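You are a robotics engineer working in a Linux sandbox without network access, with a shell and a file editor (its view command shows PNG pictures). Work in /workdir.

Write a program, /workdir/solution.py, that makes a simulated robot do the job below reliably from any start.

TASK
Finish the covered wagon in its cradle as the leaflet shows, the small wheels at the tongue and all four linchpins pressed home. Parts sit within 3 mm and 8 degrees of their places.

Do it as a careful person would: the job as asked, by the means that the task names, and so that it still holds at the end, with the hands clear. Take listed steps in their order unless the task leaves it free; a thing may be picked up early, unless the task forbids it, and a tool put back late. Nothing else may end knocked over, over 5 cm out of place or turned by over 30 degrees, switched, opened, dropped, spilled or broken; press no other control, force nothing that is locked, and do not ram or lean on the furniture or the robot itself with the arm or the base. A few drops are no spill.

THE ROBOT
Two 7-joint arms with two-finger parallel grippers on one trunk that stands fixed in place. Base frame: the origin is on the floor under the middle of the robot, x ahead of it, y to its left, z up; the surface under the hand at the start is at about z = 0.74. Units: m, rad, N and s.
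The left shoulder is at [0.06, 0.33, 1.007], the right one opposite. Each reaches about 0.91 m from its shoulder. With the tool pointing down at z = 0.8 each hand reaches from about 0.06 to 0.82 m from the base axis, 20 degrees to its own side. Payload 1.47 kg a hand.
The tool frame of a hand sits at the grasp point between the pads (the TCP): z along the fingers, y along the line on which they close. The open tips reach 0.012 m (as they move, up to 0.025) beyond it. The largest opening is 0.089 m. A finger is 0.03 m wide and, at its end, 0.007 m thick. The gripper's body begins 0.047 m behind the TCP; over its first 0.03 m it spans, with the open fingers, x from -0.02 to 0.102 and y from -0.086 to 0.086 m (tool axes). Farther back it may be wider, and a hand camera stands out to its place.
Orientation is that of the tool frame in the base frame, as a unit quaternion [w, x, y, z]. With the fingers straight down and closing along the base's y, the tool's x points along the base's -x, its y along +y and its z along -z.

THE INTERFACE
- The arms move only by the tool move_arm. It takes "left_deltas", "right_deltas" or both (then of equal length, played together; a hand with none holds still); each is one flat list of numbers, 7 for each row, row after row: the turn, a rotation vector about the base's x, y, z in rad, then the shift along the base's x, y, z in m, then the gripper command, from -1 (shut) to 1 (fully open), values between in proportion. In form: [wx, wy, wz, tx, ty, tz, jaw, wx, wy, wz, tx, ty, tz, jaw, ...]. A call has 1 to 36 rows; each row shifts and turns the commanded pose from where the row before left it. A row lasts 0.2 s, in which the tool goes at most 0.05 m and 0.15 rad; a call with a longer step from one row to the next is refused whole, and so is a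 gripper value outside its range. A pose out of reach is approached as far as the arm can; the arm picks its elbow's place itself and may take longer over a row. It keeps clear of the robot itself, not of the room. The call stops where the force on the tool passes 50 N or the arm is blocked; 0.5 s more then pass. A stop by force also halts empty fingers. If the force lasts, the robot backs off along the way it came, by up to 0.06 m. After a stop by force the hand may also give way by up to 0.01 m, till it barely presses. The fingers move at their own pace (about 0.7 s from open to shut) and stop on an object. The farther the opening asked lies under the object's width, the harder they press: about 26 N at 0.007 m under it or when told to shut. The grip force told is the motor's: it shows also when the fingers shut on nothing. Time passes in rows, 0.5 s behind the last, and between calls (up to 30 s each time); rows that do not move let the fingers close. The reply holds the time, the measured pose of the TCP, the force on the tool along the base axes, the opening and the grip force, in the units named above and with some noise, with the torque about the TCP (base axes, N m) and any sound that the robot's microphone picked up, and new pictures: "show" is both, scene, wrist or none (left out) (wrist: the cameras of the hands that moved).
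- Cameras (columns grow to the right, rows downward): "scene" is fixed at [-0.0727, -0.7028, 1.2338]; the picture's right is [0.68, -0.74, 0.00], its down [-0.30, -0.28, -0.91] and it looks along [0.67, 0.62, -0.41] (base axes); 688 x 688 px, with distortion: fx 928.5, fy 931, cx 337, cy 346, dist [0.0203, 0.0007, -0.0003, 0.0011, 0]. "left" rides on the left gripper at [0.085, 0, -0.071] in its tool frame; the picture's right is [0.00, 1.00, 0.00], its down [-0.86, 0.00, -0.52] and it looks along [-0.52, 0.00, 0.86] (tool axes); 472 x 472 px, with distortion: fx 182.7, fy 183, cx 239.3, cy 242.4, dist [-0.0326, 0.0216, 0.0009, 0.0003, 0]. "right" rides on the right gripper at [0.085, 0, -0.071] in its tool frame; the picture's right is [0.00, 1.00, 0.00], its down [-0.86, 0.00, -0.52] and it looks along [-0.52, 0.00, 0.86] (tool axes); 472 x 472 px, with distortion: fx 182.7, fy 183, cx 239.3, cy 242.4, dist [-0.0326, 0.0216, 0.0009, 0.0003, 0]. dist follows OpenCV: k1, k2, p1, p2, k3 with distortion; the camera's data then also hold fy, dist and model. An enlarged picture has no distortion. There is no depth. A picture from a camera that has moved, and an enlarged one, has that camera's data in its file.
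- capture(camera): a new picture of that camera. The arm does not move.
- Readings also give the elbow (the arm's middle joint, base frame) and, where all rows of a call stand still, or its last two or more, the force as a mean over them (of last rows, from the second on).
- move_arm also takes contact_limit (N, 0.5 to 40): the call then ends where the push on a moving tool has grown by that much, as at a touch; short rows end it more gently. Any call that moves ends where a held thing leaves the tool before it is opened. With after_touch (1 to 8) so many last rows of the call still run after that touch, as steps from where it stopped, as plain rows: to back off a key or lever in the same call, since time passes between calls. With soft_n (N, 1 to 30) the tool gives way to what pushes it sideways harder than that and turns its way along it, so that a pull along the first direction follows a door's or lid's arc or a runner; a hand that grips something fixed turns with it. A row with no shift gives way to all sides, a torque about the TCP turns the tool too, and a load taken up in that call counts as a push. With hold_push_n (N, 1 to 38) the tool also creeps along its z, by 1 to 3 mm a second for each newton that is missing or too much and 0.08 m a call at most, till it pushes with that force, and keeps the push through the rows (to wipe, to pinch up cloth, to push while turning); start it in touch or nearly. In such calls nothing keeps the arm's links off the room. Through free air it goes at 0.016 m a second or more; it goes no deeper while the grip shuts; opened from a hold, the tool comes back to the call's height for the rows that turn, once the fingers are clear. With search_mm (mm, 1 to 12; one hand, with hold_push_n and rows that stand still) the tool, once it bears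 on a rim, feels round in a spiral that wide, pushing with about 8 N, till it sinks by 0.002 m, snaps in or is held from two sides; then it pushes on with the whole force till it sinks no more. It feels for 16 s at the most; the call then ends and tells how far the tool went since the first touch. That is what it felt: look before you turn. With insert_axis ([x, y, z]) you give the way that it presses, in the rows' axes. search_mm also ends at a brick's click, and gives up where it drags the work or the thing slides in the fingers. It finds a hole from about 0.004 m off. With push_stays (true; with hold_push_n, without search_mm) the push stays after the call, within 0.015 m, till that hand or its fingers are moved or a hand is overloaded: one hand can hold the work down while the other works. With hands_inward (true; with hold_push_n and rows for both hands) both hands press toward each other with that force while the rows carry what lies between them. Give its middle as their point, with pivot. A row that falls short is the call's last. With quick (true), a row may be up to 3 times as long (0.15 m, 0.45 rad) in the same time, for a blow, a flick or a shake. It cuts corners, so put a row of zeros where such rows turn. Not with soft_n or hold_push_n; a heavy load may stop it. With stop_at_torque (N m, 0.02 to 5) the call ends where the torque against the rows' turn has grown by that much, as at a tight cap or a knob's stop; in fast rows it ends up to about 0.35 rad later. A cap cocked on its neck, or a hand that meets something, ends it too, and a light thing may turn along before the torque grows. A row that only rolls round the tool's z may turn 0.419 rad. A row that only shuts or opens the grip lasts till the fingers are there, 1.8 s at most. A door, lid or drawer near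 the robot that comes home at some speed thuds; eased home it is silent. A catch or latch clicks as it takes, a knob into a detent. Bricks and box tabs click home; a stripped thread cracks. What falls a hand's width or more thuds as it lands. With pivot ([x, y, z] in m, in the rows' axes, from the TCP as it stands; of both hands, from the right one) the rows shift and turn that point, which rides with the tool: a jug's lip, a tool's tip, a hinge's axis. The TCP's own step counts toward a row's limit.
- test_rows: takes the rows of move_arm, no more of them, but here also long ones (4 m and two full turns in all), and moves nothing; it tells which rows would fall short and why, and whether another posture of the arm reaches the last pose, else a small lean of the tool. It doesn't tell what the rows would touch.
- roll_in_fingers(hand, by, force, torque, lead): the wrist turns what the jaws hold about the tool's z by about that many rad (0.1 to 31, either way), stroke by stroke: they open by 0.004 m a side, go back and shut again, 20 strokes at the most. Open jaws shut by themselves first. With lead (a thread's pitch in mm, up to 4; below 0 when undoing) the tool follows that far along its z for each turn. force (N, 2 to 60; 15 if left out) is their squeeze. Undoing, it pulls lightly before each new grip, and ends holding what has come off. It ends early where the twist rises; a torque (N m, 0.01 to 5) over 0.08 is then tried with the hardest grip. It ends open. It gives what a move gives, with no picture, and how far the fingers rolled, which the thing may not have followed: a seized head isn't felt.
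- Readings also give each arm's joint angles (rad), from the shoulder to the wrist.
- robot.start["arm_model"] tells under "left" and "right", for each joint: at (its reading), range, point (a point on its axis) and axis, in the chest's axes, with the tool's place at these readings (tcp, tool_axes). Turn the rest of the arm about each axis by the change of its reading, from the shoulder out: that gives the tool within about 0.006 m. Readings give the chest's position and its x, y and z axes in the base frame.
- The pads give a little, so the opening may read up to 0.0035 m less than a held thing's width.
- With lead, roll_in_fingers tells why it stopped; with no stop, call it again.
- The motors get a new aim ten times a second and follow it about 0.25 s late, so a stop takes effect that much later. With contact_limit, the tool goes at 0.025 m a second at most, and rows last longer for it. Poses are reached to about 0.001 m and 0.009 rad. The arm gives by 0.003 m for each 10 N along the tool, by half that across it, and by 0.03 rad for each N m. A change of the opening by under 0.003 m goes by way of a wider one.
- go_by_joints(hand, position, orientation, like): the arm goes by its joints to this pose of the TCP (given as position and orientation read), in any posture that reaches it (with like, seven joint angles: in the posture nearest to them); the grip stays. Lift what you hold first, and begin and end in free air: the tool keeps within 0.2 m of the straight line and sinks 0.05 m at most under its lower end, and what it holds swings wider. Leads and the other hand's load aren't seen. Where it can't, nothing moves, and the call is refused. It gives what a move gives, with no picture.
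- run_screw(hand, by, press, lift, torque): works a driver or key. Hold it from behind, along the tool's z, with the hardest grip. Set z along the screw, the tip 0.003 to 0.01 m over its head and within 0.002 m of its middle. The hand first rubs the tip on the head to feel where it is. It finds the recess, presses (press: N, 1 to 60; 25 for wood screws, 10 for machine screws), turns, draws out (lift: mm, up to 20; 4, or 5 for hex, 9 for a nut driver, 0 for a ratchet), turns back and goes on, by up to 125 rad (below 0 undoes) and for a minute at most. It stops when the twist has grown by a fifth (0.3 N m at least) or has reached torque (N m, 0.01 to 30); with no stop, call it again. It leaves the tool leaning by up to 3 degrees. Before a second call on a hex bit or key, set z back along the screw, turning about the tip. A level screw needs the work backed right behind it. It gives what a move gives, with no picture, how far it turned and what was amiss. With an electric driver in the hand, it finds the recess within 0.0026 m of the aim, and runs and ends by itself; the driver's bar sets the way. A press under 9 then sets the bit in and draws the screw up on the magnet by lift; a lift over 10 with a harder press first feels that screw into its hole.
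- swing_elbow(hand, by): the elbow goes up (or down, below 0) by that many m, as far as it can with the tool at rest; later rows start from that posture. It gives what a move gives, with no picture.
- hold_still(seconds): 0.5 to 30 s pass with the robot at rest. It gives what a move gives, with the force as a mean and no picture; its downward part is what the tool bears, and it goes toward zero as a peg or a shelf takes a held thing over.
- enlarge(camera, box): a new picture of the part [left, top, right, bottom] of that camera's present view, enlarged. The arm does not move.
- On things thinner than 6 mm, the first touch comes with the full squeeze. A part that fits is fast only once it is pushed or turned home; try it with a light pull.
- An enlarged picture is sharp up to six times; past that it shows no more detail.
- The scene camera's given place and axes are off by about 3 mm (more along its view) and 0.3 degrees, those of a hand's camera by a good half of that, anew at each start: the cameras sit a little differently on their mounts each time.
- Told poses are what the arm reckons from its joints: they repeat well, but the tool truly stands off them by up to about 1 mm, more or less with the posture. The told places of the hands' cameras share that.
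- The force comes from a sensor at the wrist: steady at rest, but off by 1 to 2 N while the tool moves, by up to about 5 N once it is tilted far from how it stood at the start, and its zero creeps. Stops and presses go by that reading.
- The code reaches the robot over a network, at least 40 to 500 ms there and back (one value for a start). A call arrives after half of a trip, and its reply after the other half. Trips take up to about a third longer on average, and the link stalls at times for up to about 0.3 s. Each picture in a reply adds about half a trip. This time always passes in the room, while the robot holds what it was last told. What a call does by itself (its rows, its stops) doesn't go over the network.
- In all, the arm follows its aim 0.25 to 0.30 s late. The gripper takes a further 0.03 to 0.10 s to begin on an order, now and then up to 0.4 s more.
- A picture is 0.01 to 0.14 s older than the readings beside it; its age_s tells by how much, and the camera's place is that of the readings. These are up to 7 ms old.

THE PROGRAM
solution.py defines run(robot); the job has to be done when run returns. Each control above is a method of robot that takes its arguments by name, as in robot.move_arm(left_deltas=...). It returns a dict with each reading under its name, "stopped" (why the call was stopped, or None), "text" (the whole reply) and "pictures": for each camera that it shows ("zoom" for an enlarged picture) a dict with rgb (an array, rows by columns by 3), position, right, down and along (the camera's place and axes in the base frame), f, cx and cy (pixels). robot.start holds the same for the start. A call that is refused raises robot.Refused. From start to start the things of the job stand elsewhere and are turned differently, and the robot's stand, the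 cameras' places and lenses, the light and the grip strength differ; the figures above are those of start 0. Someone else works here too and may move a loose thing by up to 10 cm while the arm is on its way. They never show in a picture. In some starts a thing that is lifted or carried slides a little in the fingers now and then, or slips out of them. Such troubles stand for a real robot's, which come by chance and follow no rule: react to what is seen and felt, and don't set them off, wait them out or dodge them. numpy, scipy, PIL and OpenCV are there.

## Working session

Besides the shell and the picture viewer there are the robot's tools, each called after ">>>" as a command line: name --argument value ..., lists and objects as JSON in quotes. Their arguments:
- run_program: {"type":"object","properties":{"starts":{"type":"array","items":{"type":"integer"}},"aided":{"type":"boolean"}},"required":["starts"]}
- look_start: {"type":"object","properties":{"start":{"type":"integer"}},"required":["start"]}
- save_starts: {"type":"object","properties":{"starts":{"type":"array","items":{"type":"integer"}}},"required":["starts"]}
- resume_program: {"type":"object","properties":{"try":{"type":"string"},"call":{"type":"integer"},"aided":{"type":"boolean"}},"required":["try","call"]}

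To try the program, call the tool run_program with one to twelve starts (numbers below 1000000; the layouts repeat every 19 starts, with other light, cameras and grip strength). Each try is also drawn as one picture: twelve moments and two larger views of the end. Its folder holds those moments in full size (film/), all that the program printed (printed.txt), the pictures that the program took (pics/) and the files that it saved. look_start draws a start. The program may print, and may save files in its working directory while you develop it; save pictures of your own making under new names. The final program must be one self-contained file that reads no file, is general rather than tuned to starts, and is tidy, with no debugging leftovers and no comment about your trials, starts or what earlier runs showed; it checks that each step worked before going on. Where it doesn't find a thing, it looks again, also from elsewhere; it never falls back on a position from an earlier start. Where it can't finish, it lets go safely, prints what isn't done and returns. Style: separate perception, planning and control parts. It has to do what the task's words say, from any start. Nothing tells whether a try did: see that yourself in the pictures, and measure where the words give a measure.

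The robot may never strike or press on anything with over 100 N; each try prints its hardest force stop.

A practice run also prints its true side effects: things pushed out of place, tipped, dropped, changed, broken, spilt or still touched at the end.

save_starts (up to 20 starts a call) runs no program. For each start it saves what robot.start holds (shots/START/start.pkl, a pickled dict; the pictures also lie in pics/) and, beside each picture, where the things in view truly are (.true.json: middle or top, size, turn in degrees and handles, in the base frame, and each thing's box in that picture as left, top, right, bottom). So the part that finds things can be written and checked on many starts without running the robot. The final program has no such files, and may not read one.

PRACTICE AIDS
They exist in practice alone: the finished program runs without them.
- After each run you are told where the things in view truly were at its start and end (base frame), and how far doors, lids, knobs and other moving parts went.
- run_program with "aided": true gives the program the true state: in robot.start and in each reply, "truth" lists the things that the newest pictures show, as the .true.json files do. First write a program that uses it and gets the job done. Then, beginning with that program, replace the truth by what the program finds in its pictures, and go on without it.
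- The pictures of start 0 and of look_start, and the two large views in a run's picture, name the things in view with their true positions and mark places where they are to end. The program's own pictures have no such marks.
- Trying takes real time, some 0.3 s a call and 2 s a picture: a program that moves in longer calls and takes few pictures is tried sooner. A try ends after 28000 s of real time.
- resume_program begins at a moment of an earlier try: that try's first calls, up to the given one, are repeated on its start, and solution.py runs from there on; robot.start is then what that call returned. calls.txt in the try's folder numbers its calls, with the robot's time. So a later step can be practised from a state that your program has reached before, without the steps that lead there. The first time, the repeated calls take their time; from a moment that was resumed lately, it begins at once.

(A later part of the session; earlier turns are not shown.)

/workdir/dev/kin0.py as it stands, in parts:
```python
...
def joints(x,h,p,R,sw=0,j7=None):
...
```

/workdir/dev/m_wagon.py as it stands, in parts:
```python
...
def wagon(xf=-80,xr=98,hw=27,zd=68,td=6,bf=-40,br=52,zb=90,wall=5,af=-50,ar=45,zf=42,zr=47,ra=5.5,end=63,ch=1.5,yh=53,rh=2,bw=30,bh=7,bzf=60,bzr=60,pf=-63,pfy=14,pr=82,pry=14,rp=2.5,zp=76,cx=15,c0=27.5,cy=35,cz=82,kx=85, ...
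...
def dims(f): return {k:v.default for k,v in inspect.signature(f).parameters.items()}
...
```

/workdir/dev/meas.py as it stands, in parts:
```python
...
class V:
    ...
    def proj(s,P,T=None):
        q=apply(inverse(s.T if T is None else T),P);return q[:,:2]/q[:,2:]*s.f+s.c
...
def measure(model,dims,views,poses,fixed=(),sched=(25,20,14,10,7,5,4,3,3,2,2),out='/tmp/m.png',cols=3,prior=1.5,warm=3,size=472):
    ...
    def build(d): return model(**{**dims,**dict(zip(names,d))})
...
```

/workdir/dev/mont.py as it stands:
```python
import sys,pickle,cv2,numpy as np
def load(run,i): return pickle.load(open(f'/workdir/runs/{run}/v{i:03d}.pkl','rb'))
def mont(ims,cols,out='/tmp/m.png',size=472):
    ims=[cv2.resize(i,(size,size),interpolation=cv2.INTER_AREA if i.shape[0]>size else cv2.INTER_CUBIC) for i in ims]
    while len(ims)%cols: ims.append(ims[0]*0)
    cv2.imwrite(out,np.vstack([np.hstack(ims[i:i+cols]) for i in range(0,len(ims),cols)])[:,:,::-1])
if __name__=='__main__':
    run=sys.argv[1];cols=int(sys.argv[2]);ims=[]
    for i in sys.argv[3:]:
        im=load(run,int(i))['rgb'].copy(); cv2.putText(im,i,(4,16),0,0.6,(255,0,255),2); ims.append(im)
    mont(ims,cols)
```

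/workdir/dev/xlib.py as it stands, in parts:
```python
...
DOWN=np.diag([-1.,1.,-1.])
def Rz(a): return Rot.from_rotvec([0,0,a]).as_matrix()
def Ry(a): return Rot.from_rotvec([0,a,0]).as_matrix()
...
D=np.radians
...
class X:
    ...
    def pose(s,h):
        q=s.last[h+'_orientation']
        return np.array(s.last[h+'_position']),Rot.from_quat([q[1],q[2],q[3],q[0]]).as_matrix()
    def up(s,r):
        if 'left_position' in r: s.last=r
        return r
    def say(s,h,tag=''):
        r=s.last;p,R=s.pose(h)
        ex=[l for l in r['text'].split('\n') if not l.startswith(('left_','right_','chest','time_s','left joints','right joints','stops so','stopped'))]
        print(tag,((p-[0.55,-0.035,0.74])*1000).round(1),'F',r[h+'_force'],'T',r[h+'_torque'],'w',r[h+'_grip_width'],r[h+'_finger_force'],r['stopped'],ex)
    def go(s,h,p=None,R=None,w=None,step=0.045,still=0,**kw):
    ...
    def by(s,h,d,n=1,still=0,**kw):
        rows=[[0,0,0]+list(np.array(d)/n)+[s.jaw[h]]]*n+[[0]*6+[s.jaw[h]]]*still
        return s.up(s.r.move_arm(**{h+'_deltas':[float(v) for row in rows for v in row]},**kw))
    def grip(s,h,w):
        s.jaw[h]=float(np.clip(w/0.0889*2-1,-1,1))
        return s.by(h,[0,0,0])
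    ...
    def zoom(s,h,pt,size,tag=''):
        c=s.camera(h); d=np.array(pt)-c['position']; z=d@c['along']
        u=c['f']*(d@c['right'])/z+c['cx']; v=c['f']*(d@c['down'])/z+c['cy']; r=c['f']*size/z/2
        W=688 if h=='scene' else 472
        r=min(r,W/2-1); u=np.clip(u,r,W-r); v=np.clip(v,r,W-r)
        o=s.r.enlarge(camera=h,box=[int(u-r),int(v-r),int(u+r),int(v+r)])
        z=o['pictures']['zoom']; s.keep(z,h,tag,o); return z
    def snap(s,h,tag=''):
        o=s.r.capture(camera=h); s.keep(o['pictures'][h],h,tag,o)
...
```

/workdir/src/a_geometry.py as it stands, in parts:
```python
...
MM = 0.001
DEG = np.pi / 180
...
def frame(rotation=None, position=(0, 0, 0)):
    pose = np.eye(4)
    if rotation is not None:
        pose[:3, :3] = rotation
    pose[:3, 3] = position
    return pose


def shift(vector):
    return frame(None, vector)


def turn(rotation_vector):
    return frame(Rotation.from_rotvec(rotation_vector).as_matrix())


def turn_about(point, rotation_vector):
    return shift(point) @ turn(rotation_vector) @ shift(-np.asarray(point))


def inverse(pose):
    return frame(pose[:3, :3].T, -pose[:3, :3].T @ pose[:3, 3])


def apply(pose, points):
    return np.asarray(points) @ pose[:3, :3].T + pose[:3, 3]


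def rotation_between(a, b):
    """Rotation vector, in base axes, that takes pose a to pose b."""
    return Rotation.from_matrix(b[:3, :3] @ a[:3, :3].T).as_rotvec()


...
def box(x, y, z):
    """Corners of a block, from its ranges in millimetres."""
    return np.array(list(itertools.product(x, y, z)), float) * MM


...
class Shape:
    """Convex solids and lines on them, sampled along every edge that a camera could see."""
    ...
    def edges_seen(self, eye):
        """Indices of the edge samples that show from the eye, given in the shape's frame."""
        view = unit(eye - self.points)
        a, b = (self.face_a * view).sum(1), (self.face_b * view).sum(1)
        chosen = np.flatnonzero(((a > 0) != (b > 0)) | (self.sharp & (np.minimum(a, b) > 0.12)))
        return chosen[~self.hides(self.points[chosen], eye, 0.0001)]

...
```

>>> run_program --starts '[0]' --aided true

```text
start 0: the program ran to its end; ended at 240 s after 170 calls; force stops 0; side effects: none; picture: runs/006_start0/film.png
truly, at the start (base frame, m): small wagon wheel middle [0.51, 0.147, 0.772], turned 2.0 degrees; large wagon wheel middle [0.6, 0.148, 0.777], turned -180.0 degrees; water barrel middle [0.587, 0.063, 0.754], turned -171.0 degrees; wagon seat middle [0.391, 0.085, 0.758], turned 42.0 degrees; small wagon wheel middle [0.482, -0.21, 0.772], turned -2.0 degrees; large wagon wheel middle [0.572, -0.21, 0.777], turned -180.0 degrees; water barrel middle [0.427, -0.171, 0.754], turned 66.0 degrees; wagon hood middle [0.375, -0.275, 0.77], turned 95.0 degrees; linchpin middle [0.507, 0.186, 0.762], turned -128.0 degrees; linchpin middle [0.557, 0.275, 0.755], turned -12.0 degrees; linchpin middle [0.482, -0.289, 0.762], turned 135.0 degrees; linchpin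 middle [0.632, -0.363, 0.753], turned 52.0 degrees; wagon body middle [0.539, -0.035, 0.803], turned -90.0 degrees; wagon cradle middle [0.55, -0.035, 0.781], turned -90.0 degrees; hood and wheel board middle [0.53, -0.28, 0.753], turned -90.0 degrees; seat and wheel board middle [0.557, 0.218, 0.753], turned -89.0 degrees
truly, at the end (base frame, m): small wagon wheel middle [0.51, 0.147, 0.772], turned 2.0 degrees; large wagon wheel middle [0.6, 0.148, 0.777], turned -180.0 degrees; water barrel middle [0.587, 0.063, 0.754], turned -171.0 degrees; wagon seat middle [0.391, 0.085, 0.758], turned 42.0 degrees; small wagon wheel middle [0.5, -0.074, 0.784], turned -2.0 degrees; large wagon wheel middle [0.595, -0.074, 0.789], turned -180.0 degrees; water barrel middle [0.632, -0.049, 0.822], turned 67.0 degrees; wagon hood middle [0.556, -0.035, 0.851], turned 90.0 degrees; linchpin middle [0.507, 0.186, 0.762], turned -128.0 degrees; linchpin middle [0.557, 0.275, 0.755], turned -12.0 degrees; linchpin middle [0.5, -0.088, 0.79], turned 136.0 degrees; linchpin middle [0.595, -0.089, 0.795], turned 54.0 degrees; hood and wheel board middle [0.53, -0.28, 0.753], turned -90.0 degrees; wagon body middle [0.539, -0.035, 0.803], turned -90.0 degrees; seat and wheel board middle [0.557, 0.218, 0.753], turned -89.0 degrees
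one []
in [ 44.8 -60.4  81. ] F [-4.0, -0.4, 9.9] T [0.13, 0.12, 0.06] w 0.0121 25.8 None []
in [ 44.8 -60.4  80.8] F [-3.8, 0.0, 12.3] T [0.13, 0.11, 0.05] w 0.0121 26.6 None []
pic 11 on 983.8
   TRUTH linchpin [ 45. -53.  53.] 53.0 2
   TRUTH wagon body [-11.   0.  65.] -90.0 3
open [ 45.  -60.2  80.5] F [0.0, 0.0, 0.4] T [0.0, 0.01, 0.01] w 0.0196 0.0 None []
   TRUTH linchpin [ 44. -53.  54.] 53.0 2
grip [-123.  -135.6   41.2] F [-0.3, 0.1, 0.4] T [-0.02, -0.05, 0.02] w 0.0229 25.6 None []
pic 12 before 912.5
rest [ 82.3 -14.9 119.2] F [0.0, -0.1, 0.0] T [0.02, 0.0, 0.01] w 0.0229 25.4 None []
in [ 82.1 -14.7 117.3] F [0.1, -0.1, 0.2] T [0.01, 0.02, 0.01] w 0.0229 26.3 None []
in [ 82.4 -14.3 115.9] F [-0.1, 0.7, 1.4] T [0.02, -0.03, 0.01] w 0.0229 26.4 None []
in [ 82.3 -14.5 113.7] F [0.1, 0.1, 0.2] T [-0.01, 0.03, 0.0] w 0.0229 25.6 None []
in [ 82.1 -14.4 112. ] F [0.0, 0.0, 0.4] T [-0.01, 0.0, 0.01] w 0.0229 26.1 None []
in [ 82.2 -14.4 110. ] F [-0.1, 0.0, 0.3] T [-0.01, -0.01, 0.02] w 0.0229 25.9 None []
in [ 82.1 -14.3 108.4] F [0.1, 0.1, 1.6] T [0.02, -0.01, 0.0] w 0.0229 25.8 None []
in [ 82.8 -14.2 107.1] F [0.1, -0.1, 3.4] T [0.0, 0.01, 0.0] w 0.0229 26.0 None []
in [ 82.7 -14.3 107.1] F [-0.1, 0.2, 4.8] T [0.01, 0.02, 0.0] w 0.0229 26.0 None []
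in [ 83.  -14.2 106.9] F [-1.4, -0.2, 8.0] T [-0.05, 0.09, 0.01] w 0.0229 26.0 None []
pic 13 on 839.4
   TRUTH water barrel [ 83. -15.  80.] 66.0 0
   TRUTH water barrel [ 83. -15.  79.] 66.0 3
grip [-174.9 -239.9   40.3] F [-0.2, 0.2, 0.3] T [-0.01, -0.02, 0.01] w 0.0539 25.9 None []
pic 14 before 182.7
rest [  5.5  -0.5 131.6] F [0.1, 0.1, -0.6] T [-0.01, 0.03, 0.01] w 0.0539 25.7 None []
in [  5.6  -0.2 129.6] F [0.4, 0.4, 0.1] T [0.0, 0.08, -0.01] w 0.0539 25.7 None []
in [  5.6   0.1 129.3] F [-0.9, -0.1, 3.2] T [-0.05, 0.03, -0.05] w 0.0539 25.7 None []
in [  5.6   0.  125.5] F [-0.2, 0.2, -0.4] T [0.01, 0.06, -0.01] w 0.0539 26.1 None []
in [  5.6  -0.2 123.1] F [0.0, 0.0, -0.7] T [0.02, 0.05, 0.01] w 0.0539 26.1 None []
in [  5.7  -0.2 121.5] F [0.0, -0.1, -0.4] T [0.04, 0.03, 0.02] w 0.0539 25.9 None []
in [  5.7  -0.1 121.3] F [-1.4, -1.0, 3.5] T [0.0, 0.12, 0.01] w 0.0539 26.0 None []
in [  5.8   0.  121.3] F [-2.1, -1.3, 5.3] T [-0.04, 0.15, 0.01] w 0.0539 25.5 None []
in [  5.8   0.1 121.2] F [-3.7, -2.2, 8.4] T [-0.07, 0.2, -0.01] w 0.0539 26.5 None []
in [  5.9   0.3 121.2] F [-5.2, -3.3, 11.5] T [-0.08, 0.23, -0.02] w 0.0539 26.2 None []
   TRUTH wagon hood [  6.   0. 111.] 90.0 0
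```

```bash
cd /workdir; cat $(ls -d runs/* | tail -1)/printed.txt | sed 's/None \[\]//; s/  */ /g' | cut -c1-260
```

```text
grip [ -67. -186.4 47.3] F [0.2, 0.0, 0.1] T [-0.01, 0.04, 0.0] w 0.0455 25.3 
lift [ -67.3 -186.4 78.1] F [0.1, -0.1, -0.1] T [0.02, 0.03, 0.0] w 0.0455 25.7 
pic 0 held 646.2
pic 1 before 557.4
rest [-49.7 -85.7 60.5] F [0.3, 0.0, 0.1] T [0.01, 0.05, 0.01] w 0.0455 25.5 
in [-49.9 -80.6 60.4] F [0.1, -0.1, 0.0] T [0.01, 0.02, 0.01] w 0.0455 25.9 
in [-49.7 -76.2 60.7] F [0.3, -0.1, 0.0] T [0.02, 0.05, 0.01] w 0.0455 25.9 
in [-49.8 -71.6 60.6] F [0.2, 0.0, 0.0] T [-0.01, 0.02, 0.01] w 0.0455 25.5 
in [-49.9 -66.6 60.7] F [0.1, -0.3, -0.3] T [0.04, 0.02, 0.0] w 0.0455 26.0 
in [-50.1 -61.6 60.5] F [0.2, -0.1, 0.0] T [0.02, 0.03, 0.0] w 0.0455 25.8 
in [-49.7 -56.9 60.6] F [0.1, -0.1, -0.1] T [0.02, 0.02, 0.0] w 0.0455 25.8 
in [-49.5 -52.6 60.4] F [0.1, -0.3, -0.4] T [0.04, 0.01, 0.01] w 0.0455 26.0 
in [-50.1 -49. 60.7] F [-0.4, -2.9, 0.7] T [0.04, -0.01, -0.03] w 0.0455 26.0 
pic 2 on 498.6
 TRUTH small wagon wheel [-50. -38. 45.] 1.0 90
open [-52.7 -48.7 59.8] F [-6.4, -4.1, 1.9] T [0.1, -0.14, -0.03] w 0.0504 0.0 
 TRUTH small wagon wheel [-50. -38. 44.] 0.0 90
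 TRUTH wagon body [-11. 0. 63.] -90.0 0
grip [ 22.1 -186.8 51.2] F [0.1, 0.0, 0.4] T [0.0, 0.03, 0.01] w 0.0552 25.7 
lift [ 22.1 -186.8 81.7] F [0.0, 0.1, 0.0] T [-0.01, 0.0, 0.01] w 0.0552 25.1 
pic 3 held 643.1
pic 4 before 551.6
rest [ 45.1 -84.7 64.6] F [0.2, 0.0, -0.1] T [0.0, 0.04, 0.0] w 0.0552 25.6 
in [ 45.4 -80.3 64.6] F [0.2, 0.1, -0.1] T [-0.02, 0.03, 0.01] w 0.0552 25.8 
in [ 44.9 -75.4 64.8] F [0.4, 0.2, 0.0] T [-0.02, 0.06, 0.0] w 0.0552 26.1 
in [ 45.5 -70.9 64.8] F [0.1, 0.0, -0.1] T [0.0, 0.02, 0.0] w 0.0552 26.2 
in [ 45.1 -66.1 64.9] F [0.1, 0.0, 0.0] T [0.0, 0.02, 0.01] w 0.0552 26.0 
in [ 44.8 -61.1 64.9] F [0.3, 0.0, -0.1] T [0.02, 0.02, 0.01] w 0.0552 26.4 
in [ 44.9 -56.6 64.9] F [0.3, -0.3, -0.1] T [0.06, 0.04, 0.01] w 0.0552 25.9 
in [ 45.7 -51.5 64.8] F [0.2, -0.1, -0.1] T [0.0, 0.03, 0.0] w 0.0552 25.9 
in [ 45.9 -49. 64.9] F [0.1, -3.7, 0.5] T [0.03, 0.03, 0.03] w 0.0552 26.0 
pic 5 on 495.8
 TRUTH large wagon wheel [ 46. -38. 50.] -46.0 90
open [ 47.6 -49. 64.1] F [4.6, -1.7, -2.4] T [-0.03, 0.0, 0.01] w 0.0605 0.1 
 TRUTH large wagon wheel [ 45. -38. 49.] -178.0 90
 TRUTH wagon body [-11. 0. 63.] -90.0 0
grip [ -68.4 -261.5 51.1] F [0.1, -0.2, 0.2] T [0.05, 0.02, 0.01] w 0.0121 26.1 
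lift [ -69.2 -261.9 90.4] F [0.3, 0.1, 0.0] T [-0.01, 0.05, 0.01] w 0.0121 25.7 
pic 6 held 1243.9
pic 7 before 1114.2
rest [-50.2 -61.4 94.2] F [0.0, -0.2, 0.3] T [0.03, 0.01, 0.01] w 0.0121 26.0 
in [-50.1 -61.3 92.2] F [0.1, -0.2, 0.3] T [0.03, 0.02, 0.01] w 0.0121 25.7 
in [-50.4 -61.2 90.3] F [-0.3, 0.2, 0.4] T [0.04, 0.02, 0.02] w 0.0121 25.8 
in [-50.1 -61.3 89. ] F [-1.5, 1.0, 2.1] T [0.12, 0.11, 0.03] w 0.0121 25.6 
in [-49.9 -61.4 87.7] F [-0.9, 0.2, 2.8] T [0.06, 0.06, 0.03] w 0.0121 25.7 
in [-50.2 -61.5 85.2] F [-0.2, 0.1, 2.1] T [0.05, 0.01, 0.0] w 0.0121 25.6 
in [-50. -61.2 83.9] F [-0.6, -0.5, 3.7] T [0.06, 0.09, 0.01] w 0.0121 25.8 
in [-50.1 -61.1 83.2] F [-1.3, -0.8, 5.2] T [0.05, 0.08, 0.02] w 0.0121 26.0 
in [-49.9 -60.9 82.1] F [-1.8, -0.9, 6.5] T [0.04, 0.09, 0.02] w 0.0121 25.7 
in [-49.9 -61. 79.8] F [-1.3, 1.1, 5.5] T [0.09, 0.05, 0.03] w 0.0121 26.3 
in [-50. -60.8 77.6] F [-1.7, 0.6, 6.7] T [0.12, 0.1, 0.04] w 0.0121 26.0 None ['heard: snap']
in [-49.9 -60.7 77.3] F [-2.8, 0.0, 9.5] T [0.11, 0.15, 0.05] w 0.0121 26.0 
in [-49.9 -60.4 77.1] F [-3.0, -1.4, 11.8] T [0.09, 0.15, 0.04] w 0.0121 25.6 
in [-50. -60.2 75.8] F [-4.8, -1.3, 13.9] T [0.17, 0.18, 0.05] w 0.0121 26.1 
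pic 8 on 983.8
 TRUTH linchpin [-50. -53. 49.] 136.0 2
 TRUTH wagon body [-11. 0. 64.] -90.0 2
open [-50.4 -60.2 76. ] F [0.1, -0.1, -0.2] T [0.01, 0.02, 0.01] w 0.0196 0.2 
 TRUTH linchpin [-50. -53. 50.] 136.0 0
grip [ 81.7 -335.6 41.2] F [0.0, -0.2, 0.4] T [0.03, 0.0, 0.01] w 0.0121 26.3 
lift [ 81.3 -335.7 81.3] F [-0.3, -0.4, 0.3] T [0.05, -0.04, 0.02] w 0.0121 25.8 
pic 9 held 1225.1
pic 10 before 1114.2
rest [ 44.5 -62.3 99. ] F [0.0, -0.2, 0.3] T [0.02, 0.0, 0.01] w 0.0121 26.0 
in [ 44.4 -62.4 97. ] F [-0.1, -0.1, 0.2] T [0.04, -0.02, 0.01] w 0.0121 26.0 
in [ 44.4 -62. 94.7] F [-0.5, 0.1, 0.3] T [0.06, -0.01, 0.01] w 0.0121 25.6 
in [ 44.1 -62.1 93.1] F [-0.4, 0.1, 1.5] T [0.03, -0.01, 0.01] w 0.0121 25.8 
in [ 44.2 -62. 91.9] F [-0.4, 0.1, 2.7] T [0.02, 0.0, 0.01] w 0.0121 25.8 
in [ 44.3 -61.6 89. ] F [0.1, 0.4, 1.8] T [0.03, -0.03, 0.01] w 0.0121 26.0 
in [ 44.3 -61.5 88.5] F [-0.6, 0.1, 2.9] T [0.03, 0.01, 0.02] w 0.0121 25.6 
in [ 44.3 -60.9 87.1] F [-1.4, 0.5, 4.0] T [0.05, 0.0, 0.03] w 0.0121 26.1 
in [ 44.4 -60.9 86.3] F [-1.6, 1.0, 5.8] T [0.06, 0.04, 0.03] w 0.0121 26.1 
in [ 44.5 -60.9 85.3] F [-2.1, 0.6, 7.1] T [0.07, 0.11, 0.04] w 0.0121 25.5 
in [ 44.5 -60.6 82.5] F [-1.7, 0.9, 5.6] T [0.07, 0.02, 0.03] w 0.0121 26.3 None ['heard: snap']
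in [ 44.7 -60.7 81.3] F [-2.6, 0.2, 7.5] T [0.11, 0.06, 0.05] w 0.0121 26.0 
in [ 44.8 -60.4 81. ] F [-4.0, -0.4, 9.9] T [0.13, 0.12, 0.06] w 0.0121 25.8 
in [ 44.8 -60.4 80.8] F [-3.8, 0.0, 12.3] T [0.13, 0.11, 0.05] w 0.0121 26.6 
pic 11 on 983.8
 TRUTH linchpin [ 45. -53. 53.] 53.0 2
 TRUTH wagon body [-11. 0. 65.] -90.0 3
open [ 45. -60.2 80.5] F [0.0, 0.0, 0.4] T [0.0, 0.01, 0.01] w 0.0196 0.0 
 TRUTH linchpin [ 44. -53. 54.] 53.0 2
grip [-123. -135.6 41.2] F [-0.3, 0.1, 0.4] T [-0.02, -0.05, 0.02] w 0.0229 25.6 
pic 12 before 912.5
rest [ 82.3 -14.9 119.2] F [0.0, -0.1, 0.0] T [0.02, 0.0, 0.01] w 0.0229 25.4 
in [ 82.1 -14.7 117.3] F [0.1, -0.1, 0.2] T [0.01, 0.02, 0.01] w 0.0229 26.3 
in [ 82.4 -14.3 115.9] F [-0.1, 0.7, 1.4] T [0.02, -0.03, 0.01] w 0.0229 26.4 
in [ 82.3 -14.5 113.7] F [0.1, 0.1, 0.2] T [-0.01, 0.03, 0.0] w 0.0229 25.6 
in [ 82.1 -14.4 112. ] F [0.0, 0.0, 0.4] T [-0.01, 0.0, 0.01] w 0.0229 26.1 
in [ 82.2 -14.4 110. ] F [-0.1, 0.0, 0.3] T [-0.01, -0.01, 0.02] w 0.0229 25.9 
in [ 82.1 -14.3 108.4] F [0.1, 0.1, 1.6] T [0.02, -0.01, 0.0] w 0.0229 25.8 
in [ 82.8 -14.2 107.1] F [0.1, -0.1, 3.4] T [0.0, 0.01, 0.0] w 0.0229 26.0 
in [ 82.7 -14.3 107.1] F [-0.1, 0.2, 4.8] T [0.01, 0.02, 0.0] w 0.0229 26.0 
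in [ 83. -14.2 106.9] F [-1.4, -0.2, 8.0] T [-0.05, 0.09, 0.01] w 0.0229 26.0 
pic 13 on 839.4
 TRUTH water barrel [ 83. -15. 80.] 66.0 0
 TRUTH water barrel [ 83. -15. 79.] 66.0 3
grip [-174.9 -239.9 40.3] F [-0.2, 0.2, 0.3] T [-0.01, -0.02, 0.01] w 0.0539 25.9 
pic 14 before 182.7
rest [ 5.5 -0.5 131.6] F [0.1, 0.1, -0.6] T [-0.01, 0.03, 0.01] w 0.0539 25.7 
in [ 5.6 -0.2 129.6] F [0.4, 0.4, 0.1] T [0.0, 0.08, -0.01] w 0.0539 25.7 
in [ 5.6 0.1 129.3] F [-0.9, -0.1, 3.2] T [-0.05, 0.03, -0.05] w 0.0539 25.7 
in [ 5.6 0. 125.5] F [-0.2, 0.2, -0.4] T [0.01, 0.06, -0.01] w 0.0539 26.1 
in [ 5.6 -0.2 123.1] F [0.0, 0.0, -0.7] T [0.02, 0.05, 0.01] w 0.0539 26.1 
in [ 5.7 -0.2 121.5] F [0.0, -0.1, -0.4] T [0.04, 0.03, 0.02] w 0.0539 25.9 
in [ 5.7 -0.1 121.3] F [-1.4, -1.0, 3.5] T [0.0, 0.12, 0.01] w 0.0539 26.0 
in [ 5.8 0. 121.3] F [-2.1, -1.3, 5.3] T [-0.04, 0.15, 0.01] w 0.0539 25.5 
in [ 5.8 0.1 121.2] F [-3.7, -2.2, 8.4] T [-0.07, 0.2, -0.01] w 0.0539 26.5 
in [ 5.9 0.3 121.2] F [-5.2, -3.3, 11.5] T [-0.08, 0.23, -0.02] w 0.0539 26.2 
 TRUTH wagon hood [ 6. 0. 111.] 90.0 0
```

```bash
cd /workdir/dev; cat > e5.py <<'E'
def run(robot):
    x=X(robot);h='right'
    joints(x,'left',[0.3,0.3,1.1],Rz(D(60))@DOWN,D(-15))
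    R=Rz(D(90))@DOWN;P=np.array([0.5,-0.12,0.9])
    joints(x,h,P,R)
    cmd=np.zeros(3)
    def e(): p,Q=x.pose(h);return np.r_[(p-P-cmd)*1000,np.degrees(Rot.from_matrix(Q@R.T).as_rotvec())].round(2)
    print('after joints',e())
    for i in range(3): x.by(h,[0,0,0],1);print('zero',e())
    for i in range(2): x.up(robot.hold_still(seconds=1));print('hold',e())
    for ax in(0,2):
        for d in[0.25]*5+[-0.25]*5:
            v=np.eye(3)[ax]*d/1000;cmd+=v;x.by(h,v,1);print('step',ax,d,e())
    for v in([10,0,0],[-10,0,0],[0,10,0],[0,-10,0],[0,0,10],[0,0,-10],[0,0,40],[0,0,-40]):
        v=np.array(v)/1000;cmd+=v;x.by(h,v,2);a=e();x.up(robot.hold_still(seconds=0.5));print(v,a,e())
    for v in([0,0,10],[0,0,-10],[0,0,10],[0,0,-10]):
        v=np.array(v)/1000;cmd+=v;x.by(h,v,5,still=3);print('slow',v,e())
    for v in([0,0,10],[0,0,-10],[0,0,10],[0,0,-10]):
        v=np.array(v)/1000;cmd+=v;x.by(h,v,2,contact_limit=5);print('cl',v,e())
    x.go(h,[0.45,-0.15,0.95],R)
    for w in(0.0889,0.05,0.012,0):
        x.grip(h,w);x.snap(h,'w');x.zoom(h,x.pose(h)[0]+[0,0,-0.01],0.07 if w<0.02 else 0.13);x.say(h)
    x.grip(h,0.03)
    x.go(h,[0.45,-0.2,0.93],Rz(D(-270-42))@Ry(0)@DOWN) 
    x.zoom('scene',x.pose(h)[0]+[0,0,0.06],0.25)
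    x.go(h,[0.45,-0.2,0.93],Rz(D(-227))@DOWN) 
    x.zoom('scene',x.pose(h)[0]+[0,0,0.06],0.25)
E
cat xlib.py kin0.py e5.py > ../solution.py
```

```text
(no output)
```

>>> run_program --starts '[0]'

```text
start 0: the program ran to its end; ended at 88 s after 69 calls; force stops 0; side effects: none; picture: runs/007_start0/film.png
truly, at the start (base frame, m): small wagon wheel middle [0.51, 0.147, 0.772], turned 2.0 degrees; large wagon wheel middle [0.6, 0.148, 0.777], turned -180.0 degrees; water barrel middle [0.587, 0.063, 0.754], turned -171.0 degrees; wagon seat middle [0.391, 0.085, 0.758], turned 42.0 degrees; small wagon wheel middle [0.482, -0.21, 0.772], turned -2.0 degrees; large wagon wheel middle [0.572, -0.21, 0.777], turned -180.0 degrees; water barrel middle [0.427, -0.171, 0.754], turned 66.0 degrees; wagon hood middle [0.375, -0.275, 0.77], turned 95.0 degrees; linchpin middle [0.507, 0.186, 0.762], turned -128.0 degrees; linchpin middle [0.557, 0.275, 0.755], turned -12.0 degrees; linchpin middle [0.482, -0.289, 0.762], turned 135.0 degrees; linchpin middle [0.632, -0.363, 0.753], turned 52.0 degrees; wagon body middle [0.539, -0.035, 0.803], turned -90.0 degrees; wagon cradle middle [0.55, -0.035, 0.781], turned -90.0 degrees; hood and wheel board middle [0.53, -0.28, 0.753], turned -90.0 degrees; seat and wheel board middle [0.557, 0.218, 0.753], turned -89.0 degrees
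truly, at the end (base frame, m): small wagon wheel middle [0.51, 0.147, 0.772], turned 2.0 degrees; large wagon wheel middle [0.6, 0.148, 0.777], turned -180.0 degrees; water barrel middle [0.587, 0.063, 0.754], turned -171.0 degrees; wagon seat middle [0.391, 0.085, 0.758], turned 42.0 degrees; small wagon wheel middle [0.482, -0.21, 0.772], turned -2.0 degrees; large wagon wheel middle [0.572, -0.21, 0.777], turned -180.0 degrees; water barrel middle [0.427, -0.171, 0.754], turned 66.0 degrees; wagon hood middle [0.375, -0.275, 0.77], turned 95.0 degrees; linchpin middle [0.507, 0.186, 0.762], turned -128.0 degrees; linchpin middle [0.557, 0.275, 0.755], turned -12.0 degrees; linchpin middle [0.482, -0.289, 0.762], turned 135.0 degrees; linchpin middle [0.632, -0.363, 0.753], turned 52.0 degrees; hood and wheel board middle [0.53, -0.28, 0.753], turned -90.0 degrees; wagon body middle [0.539, -0.035, 0.803], turned -90.0 degrees; wagon cradle middle [0.55, -0.035, 0.781], turned -90.0 degrees; wagon leaflet middle [0.809, -0.079, 0.873], turned -98.0 degrees
0.1  -0.2  -0.   -0.16  0.08]
step 0 -0.25 [-0.7  -0.1  -0.2  -0.   -0.16  0.08]
step 0 -0.25 [-0.45 -0.1  -0.2  -0.   -0.16  0.08]
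step 0 -0.25 [-0.2  -0.1  -0.2  -0.   -0.16  0.08]
step 0 -0.25 [ 0.05 -0.1  -0.2  -0.   -0.16  0.08]
step 0 -0.25 [ 0.3  -0.1  -0.2  -0.   -0.16  0.08]
step 2 0.25 [ 0.3  -0.1  -0.45 -0.   -0.16  0.08]
step 2 0.25 [ 0.3  -0.1  -0.7  -0.   -0.16  0.08]
step 2 0.25 [ 0.5   0.1   0.15 -0.   -0.16  0.08]
step 2 0.25 [ 0.4   0.   -0.2  -0.   -0.16  0.08]
step 2 0.25 [ 0.4   0.   -0.45 -0.   -0.16  0.08]
step 2 -0.25 [ 0.4   0.   -0.2  -0.   -0.16  0.08]
step 2 -0.25 [ 0.4   0.    0.05 -0.   -0.16  0.08]
step 2 -0.25 [ 0.4   0.    0.3  -0.   -0.16  0.08]
step 2 -0.25 [ 0.4   0.    0.55 -0.   -0.16  0.08]
step 2 -0.25 [ 0.3   0.1  -0.2  -0.08 -0.24  0.08]
[0.01 0.   0.  ] [ 0.2   0.2   0.2  -0.   -0.16  0.08] [-0.1   0.3   0.1  -0.   -0.16  0.08]
[-0.01  0.    0.  ] [ 0.2  -0.2  -0.4  -0.08 -0.24  0.16] [ 0.4  -0.3  -0.4  -0.   -0.16  0.16]
[0.   0.01 0.  ] [ 0.1  -0.2  -0.3  -0.08 -0.24  0.16] [ 0.2  -0.3  -0.1  -0.   -0.16  0.08]
[ 0.   -0.01  0.  ] [-0.4   0.1   0.   -0.   -0.16  0.08] [-0.3   0.3   0.1  -0.   -0.16  0.08]
[0.   0.   0.01] [-0.3   0.4  -0.2  -0.   -0.16  0.08] [-0.2   0.4  -0.2  -0.   -0.16  0.08]
[ 0.    0.   -0.01] [-0.2   0.4   0.2  -0.08 -0.08  0.08] [-0.3   0.4   0.4  -0.   -0.16  0.08]
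[0.   0.   0.04] [-0.1   0.2  -0.2  -0.   -0.16  0.16] [ 0.1   0.   -0.2  -0.08 -0.24  0.16]
[ 0.    0.   -0.04] [ 0.1   0.1   0.1  -0.08 -0.08  0.16] [-0.1   0.1   0.2  -0.   -0.16  0.16]
slow [0.   0.   0.01] [-0.2   0.    0.2  -0.   -0.16  0.16]
slow [ 0.    0.   -0.01] [ 0.1  -0.1   0.   -0.   -0.16  0.16]
slow [0.   0.   0.01] [-0.3   0.1  -0.1  -0.   -0.16  0.16]
slow [ 0.    0.   -0.01] [ 0.    0.3   0.3  -0.   -0.16  0.16]
cl [0.   0.   0.01] [ 0.   -0.1   0.1  -0.08 -0.24  0.16]
cl [ 0.    0.   -0.01] [ 0.   -0.1   0.   -0.08 -0.08  0.16]
cl [0.   0.   0.01] [-0.2   0.3  -0.1  -0.   -0.16  0.16]
cl [ 0.    0.   -0.01] [ 0.    0.   -0.1  -0.08 -0.08  0.16]
pic 0 w 182.7
pic 1  406.3
 [ -99.7 -114.9  209.8] F [0.3, 0.0, 0.0] T [0.0, 0.05, 0.0] w 0.0889 0.2 None []
pic 2 w 182.7
pic 3  406.3
 [ -99.7 -114.9  209.8] F [0.2, 0.0, 0.0] T [-0.01, 0.04, 0.0] w 0.0499 0.1 None []
pic 4 w 182.7
pic 5  756.1
 [ -99.7 -114.9  209.8] F [0.1, -0.1, 0.2] T [0.01, 0.02, 0.01] w 0.0121 0.1 None []
pic 6 w 182.7
pic 7  756.1
 [ -99.7 -114.9  209.8] F [0.1, -0.1, 0.1] T [0.01, 0.02, 0.01] w 0.0 20.9 None []
pic 8  2095.5
pic 9  2095.5
```

```bash
cd /workdir; R=$(ls runs | tail -1); head -32 runs/$R/printed.txt | sed 's/None \[\]//; s/  */ /g' | cut -c1-160; cd dev; python3 -c "
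from mont import *
def L(r,i):
    im=load(r,i)['rgb'].copy(); im=(255*(im/255.)**0.6).astype('u1'); cv2.putText(im,str(i),(4,16),0,0.6,(255,0,255),2);return im
mont([L('$R',i) for i in (0,2,3,5,7,8,9)]+[L('006_start0',i) for i in (1,7,10,12,14)],4,size=380)"
```

```text
after joints [ 0.3 -0.1 -0.4 -0.08 -0.08 0.08]
zero [ 0.3 -0.1 -0.2 -0. -0.16 0.08]
zero [ 0.3 -0.1 -0.2 -0. -0.16 0.08]
zero [ 0.3 -0.1 -0.2 -0. -0.16 0.08]
hold [ 0.3 -0.1 -0.2 -0. -0.16 0.08]
hold [ 0.3 -0.1 -0.2 -0. -0.16 0.08]
step 0 0.25 [ 0.05 -0.1 -0.2 -0. -0.16 0.08]
step 0 0.25 [-0.2 -0.1 -0.2 -0. -0.16 0.08]
step 0 0.25 [-0.45 -0.1 -0.2 -0. -0.16 0.08]
step 0 0.25 [-0.7 -0.1 -0.2 -0. -0.16 0.08]
step 0 0.25 [-0.95 -0.1 -0.2 -0. -0.16 0.08]
step 0 -0.25 [-0.7 -0.1 -0.2 -0. -0.16 0.08]
step 0 -0.25 [-0.45 -0.1 -0.2 -0. -0.16 0.08]
step 0 -0.25 [-0.2 -0.1 -0.2 -0. -0.16 0.08]
step 0 -0.25 [ 0.05 -0.1 -0.2 -0. -0.16 0.08]
step 0 -0.25 [ 0.3 -0.1 -0.2 -0. -0.16 0.08]
step 2 0.25 [ 0.3 -0.1 -0.45 -0. -0.16 0.08]
step 2 0.25 [ 0.3 -0.1 -0.7 -0. -0.16 0.08]
step 2 0.25 [ 0.5 0.1 0.15 -0. -0.16 0.08]
step 2 0.25 [ 0.4 0. -0.2 -0. -0.16 0.08]
step 2 0.25 [ 0.4 0. -0.45 -0. -0.16 0.08]
step 2 -0.25 [ 0.4 0. -0.2 -0. -0.16 0.08]
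step 2 -0.25 [ 0.4 0. 0.05 -0. -0.16 0.08]
step 2 -0.25 [ 0.4 0. 0.3 -0. -0.16 0.08]
step 2 -0.25 [ 0.4 0. 0.55 -0. -0.16 0.08]
step 2 -0.25 [ 0.3 0.1 -0.2 -0.08 -0.24 0.08]
[0.01 0. 0. ] [ 0.2 0.2 0.2 -0. -0.16 0.08] [-0.1 0.3 0.1 -0. -0.16 0.08]
[-0.01 0. 0. ] [ 0.2 -0.2 -0.4 -0.08 -0.24 0.16] [ 0.4 -0.3 -0.4 -0. -0.16 0.16]
[0. 0.01 0. ] [ 0.1 -0.2 -0.3 -0.08 -0.24 0.16] [ 0.2 -0.3 -0.1 -0. -0.16 0.08]
[ 0. -0.01 0. ] [-0.4 0.1 0. -0. -0.16 0.08] [-0.3 0.3 0.1 -0. -0.16 0.08]
[0. 0. 0.01] [-0.3 0.4 -0.2 -0. -0.16 0.08] [-0.2 0.4 -0.2 -0. -0.16 0.08]
[ 0. 0. -0.01] [-0.2 0.4 0.2 -0.08 -0.08 0.08] [-0.3 0.4 0.4 -0. -0.16 0.08]
```

View /tmp/m.png

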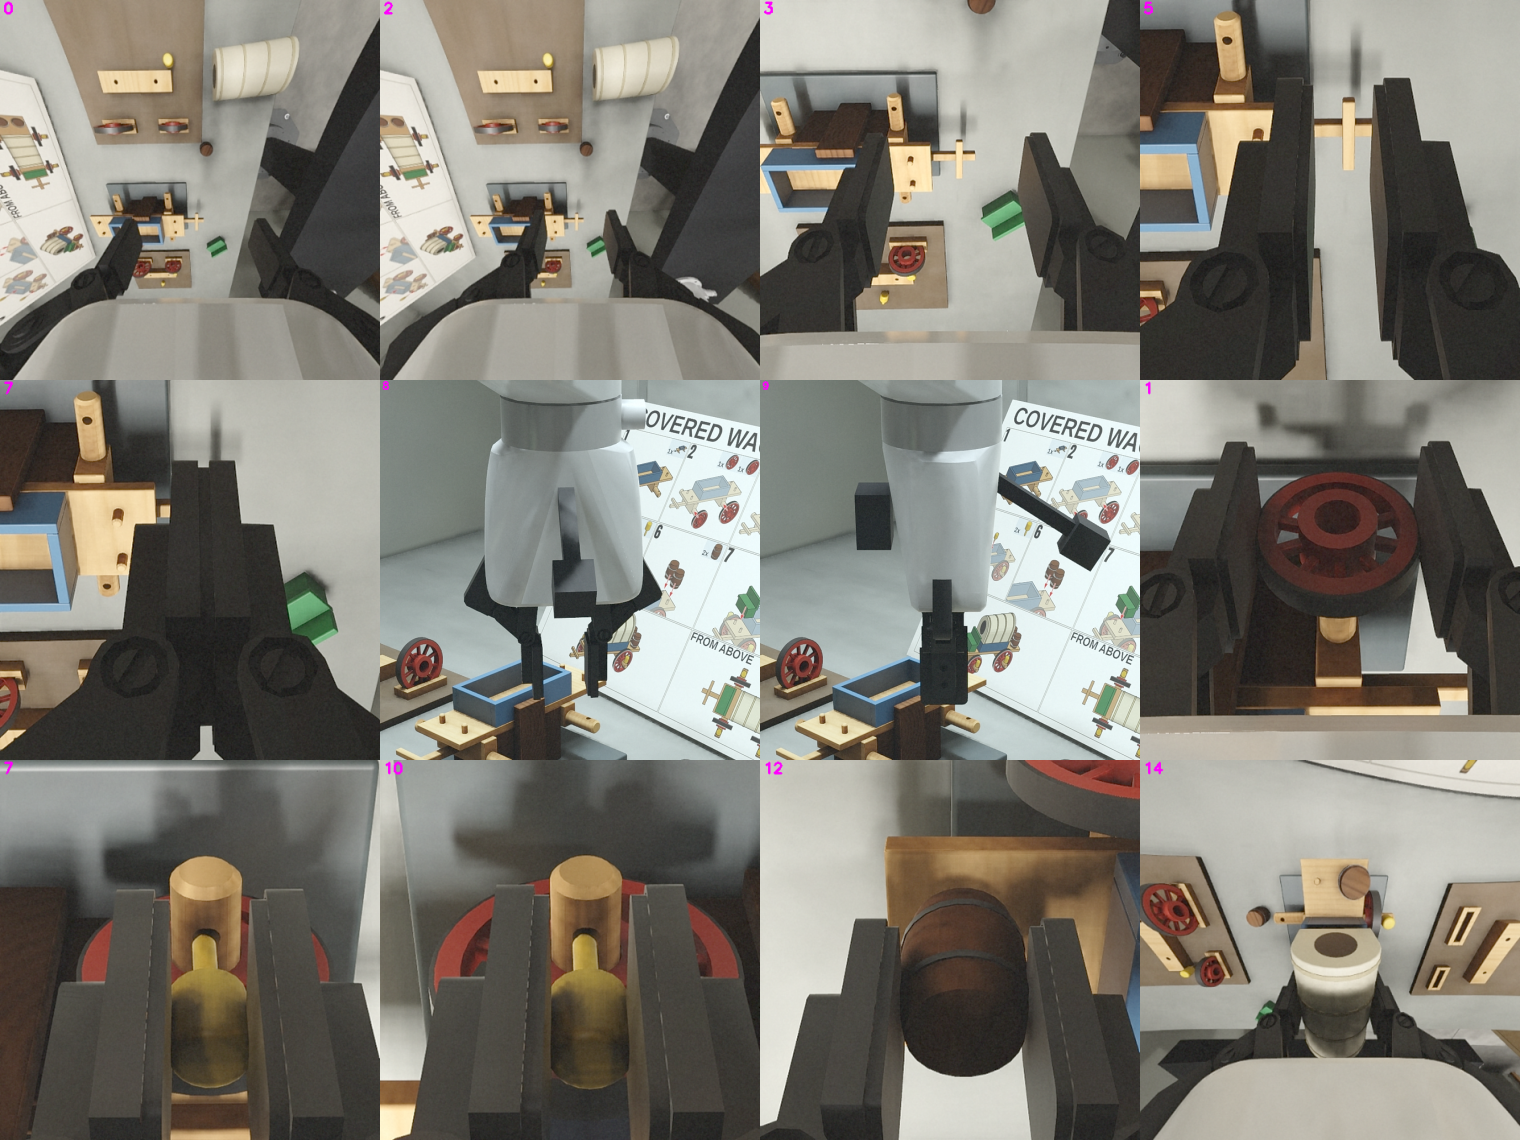

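```bash
cd /workdir/dev
cat > m_finger.py <<'E'
from meas import *
from m_wagon import wagon,dims
d=dict(dims(wagon));d.update(zf=45,zr=50,ra=6,ch=1.3,yh=53.6,rh=2.2,bw=31,bzf=62,bzr=62,kz=10,tz=52.5,tb=56.6,tx=-105,cy=35.4)
f=lambda:(lambda m:([s for i,s in enumerate(m[0]) if i not in(11,14)],m[1],m[2]))(wagon(**d))
ids=[('005_start0',i) for i in(11,12,13,14,19,20,15,16)]+[('003_start0',i) for i in(1,2,3,6,14,15)]
vs=[V(load(*i)) for i in ids]
ps=measure(f,{},vs,[shift([0.55,-0.035,0.74])]*len(vs),cols=4,size=380,sched=(25,20,14,12,10,7,5,4,3,2,2))
tools=[frame(load(*i)['pose'][1],load(*i)['pose'][0]) for i in ids]
print(inverse(tools[0])@vs[0].T*1000)
def res(x):
    C=shift(x[:3]*MM)@turn_about([0.085,0,-0.071],x[3:6]*DEG);W=shift(np.array([0.55,-0.035,0.74])+x[6:9]*MM)@turn(x[9:]*DEG);o=[]
    for T,p in zip(tools,ps):
        Q=T@C@inverse(T)@p;o+=[(apply(Q,[0,0,0.07])-apply(W,[0,0,0.07]))*1000,rotation_between(W,Q)/DEG*3]
    return np.concatenate(o+[x[8:9]*1])
r=least_squares(res,np.zeros(12));print(r.x);print(r.fun[:-1].reshape(-1,6))
x=r.x;C=shift(x[:3]*MM)@turn_about([0.085,0,-0.071],x[3:6]*DEG)
import pickle;pickle.dump(C,open('C0.pkl','wb'))
E
python3 m_finger.py
cat > m_finger2.py <<'E'
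from meas import *
import pickle
C=pickle.load(open('C0.pkl','rb'))
def tip(w): return 12+np.sqrt(55**2-(w/2-9)**2)-42.04
ims=[]
for i,w in((1,88.9),(3,49.9),(5,12.1),(7,0)):
    c=load('007_start0',i);v=V(c);T=frame(c['pose'][1],c['pose'][0]);v.T=C@inverse(T)@v.T;t=tip(w)
    im=cv2.resize((255*(v.rgb/255.)**0.5).astype('u1'),None,fx=1.6,fy=1.6,interpolation=cv2.INTER_CUBIC)
    so=[]
    for k in(-1,1):
        so+=[box((-15,15),(k*w/2,k*(w/2+2)),(t-38,t-1.5)),box((-16,16),(k*(w/2+2),k*(w/2+6)),(t-38,t)),box((-12,12),(k*(w/2+6),k*(w/2+11.5)),(t-45,t-18))]
    sh=Shape(so);idx=sh.edges_seen(v.T[:3,3])
    for p in v.proj(sh.points[idx]):cv2.circle(im,(int((p[0]+.5)*1.6),int((p[1]+.5)*1.6)),1,(0,255,0),-1)
    ims.append(im[:600])
cv2.imwrite('/tmp/m.png',np.vstack([np.hstack(ims[:2]),np.hstack(ims[2:])])[:,:,::-1])
E
python3 m_finger2.py
```

```text
{} [0.84 0.76 0.41 0.36 0.5  0.51 0.47 0.38 0.38 0.46 0.63 0.54 0.49 0.64]
[[  -0.2  -857.02 -515.29   85.81]
 [1000.      0.42   -1.1    -0.11]
 [   1.16 -515.29  857.02  -71.48]
 [   0.      0.      0.   1000.  ]]
[ 1.64 -1.83 -3.69 -0.03  0.01  0.05  0.14 -1.08 -0.06 -0.08 -0.04  0.21]
[[ 0.09 -0.93  0.9  -0.67 -0.72  0.07]
 [-0.07  0.21  0.49 -0.11  0.34  0.37]
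 [-0.25  0.    0.31 -0.27  0.12  0.05]
 [ 0.22 -0.01  0.48 -0.25  0.64  0.03]
 [-0.34  0.1   0.22  0.22  0.32  0.53]
 [ 0.05 -0.22  0.49  0.01  0.06 -0.01]
 [-0.28  0.08 -0.39  0.3   0.29  0.07]
 [ 0.38  0.14 -0.59  0.32 -0.34  0.02]
 [-0.38 -0.05  0.05  0.02 -0.44 -0.03]
 [-0.62  0.13 -1.    0.03  0.91  0.19]
 [ 0.44  0.25 -0.87 -0.06  0.26 -0.35]
 [-0.23  0.64  0.41  0.65 -0.71  0.29]
 [ 0.22 -0.57  0.06 -0.24 -0.6  -0.45]
 [ 0.77  0.23 -0.61  0.06 -0.15 -0.78]]
```

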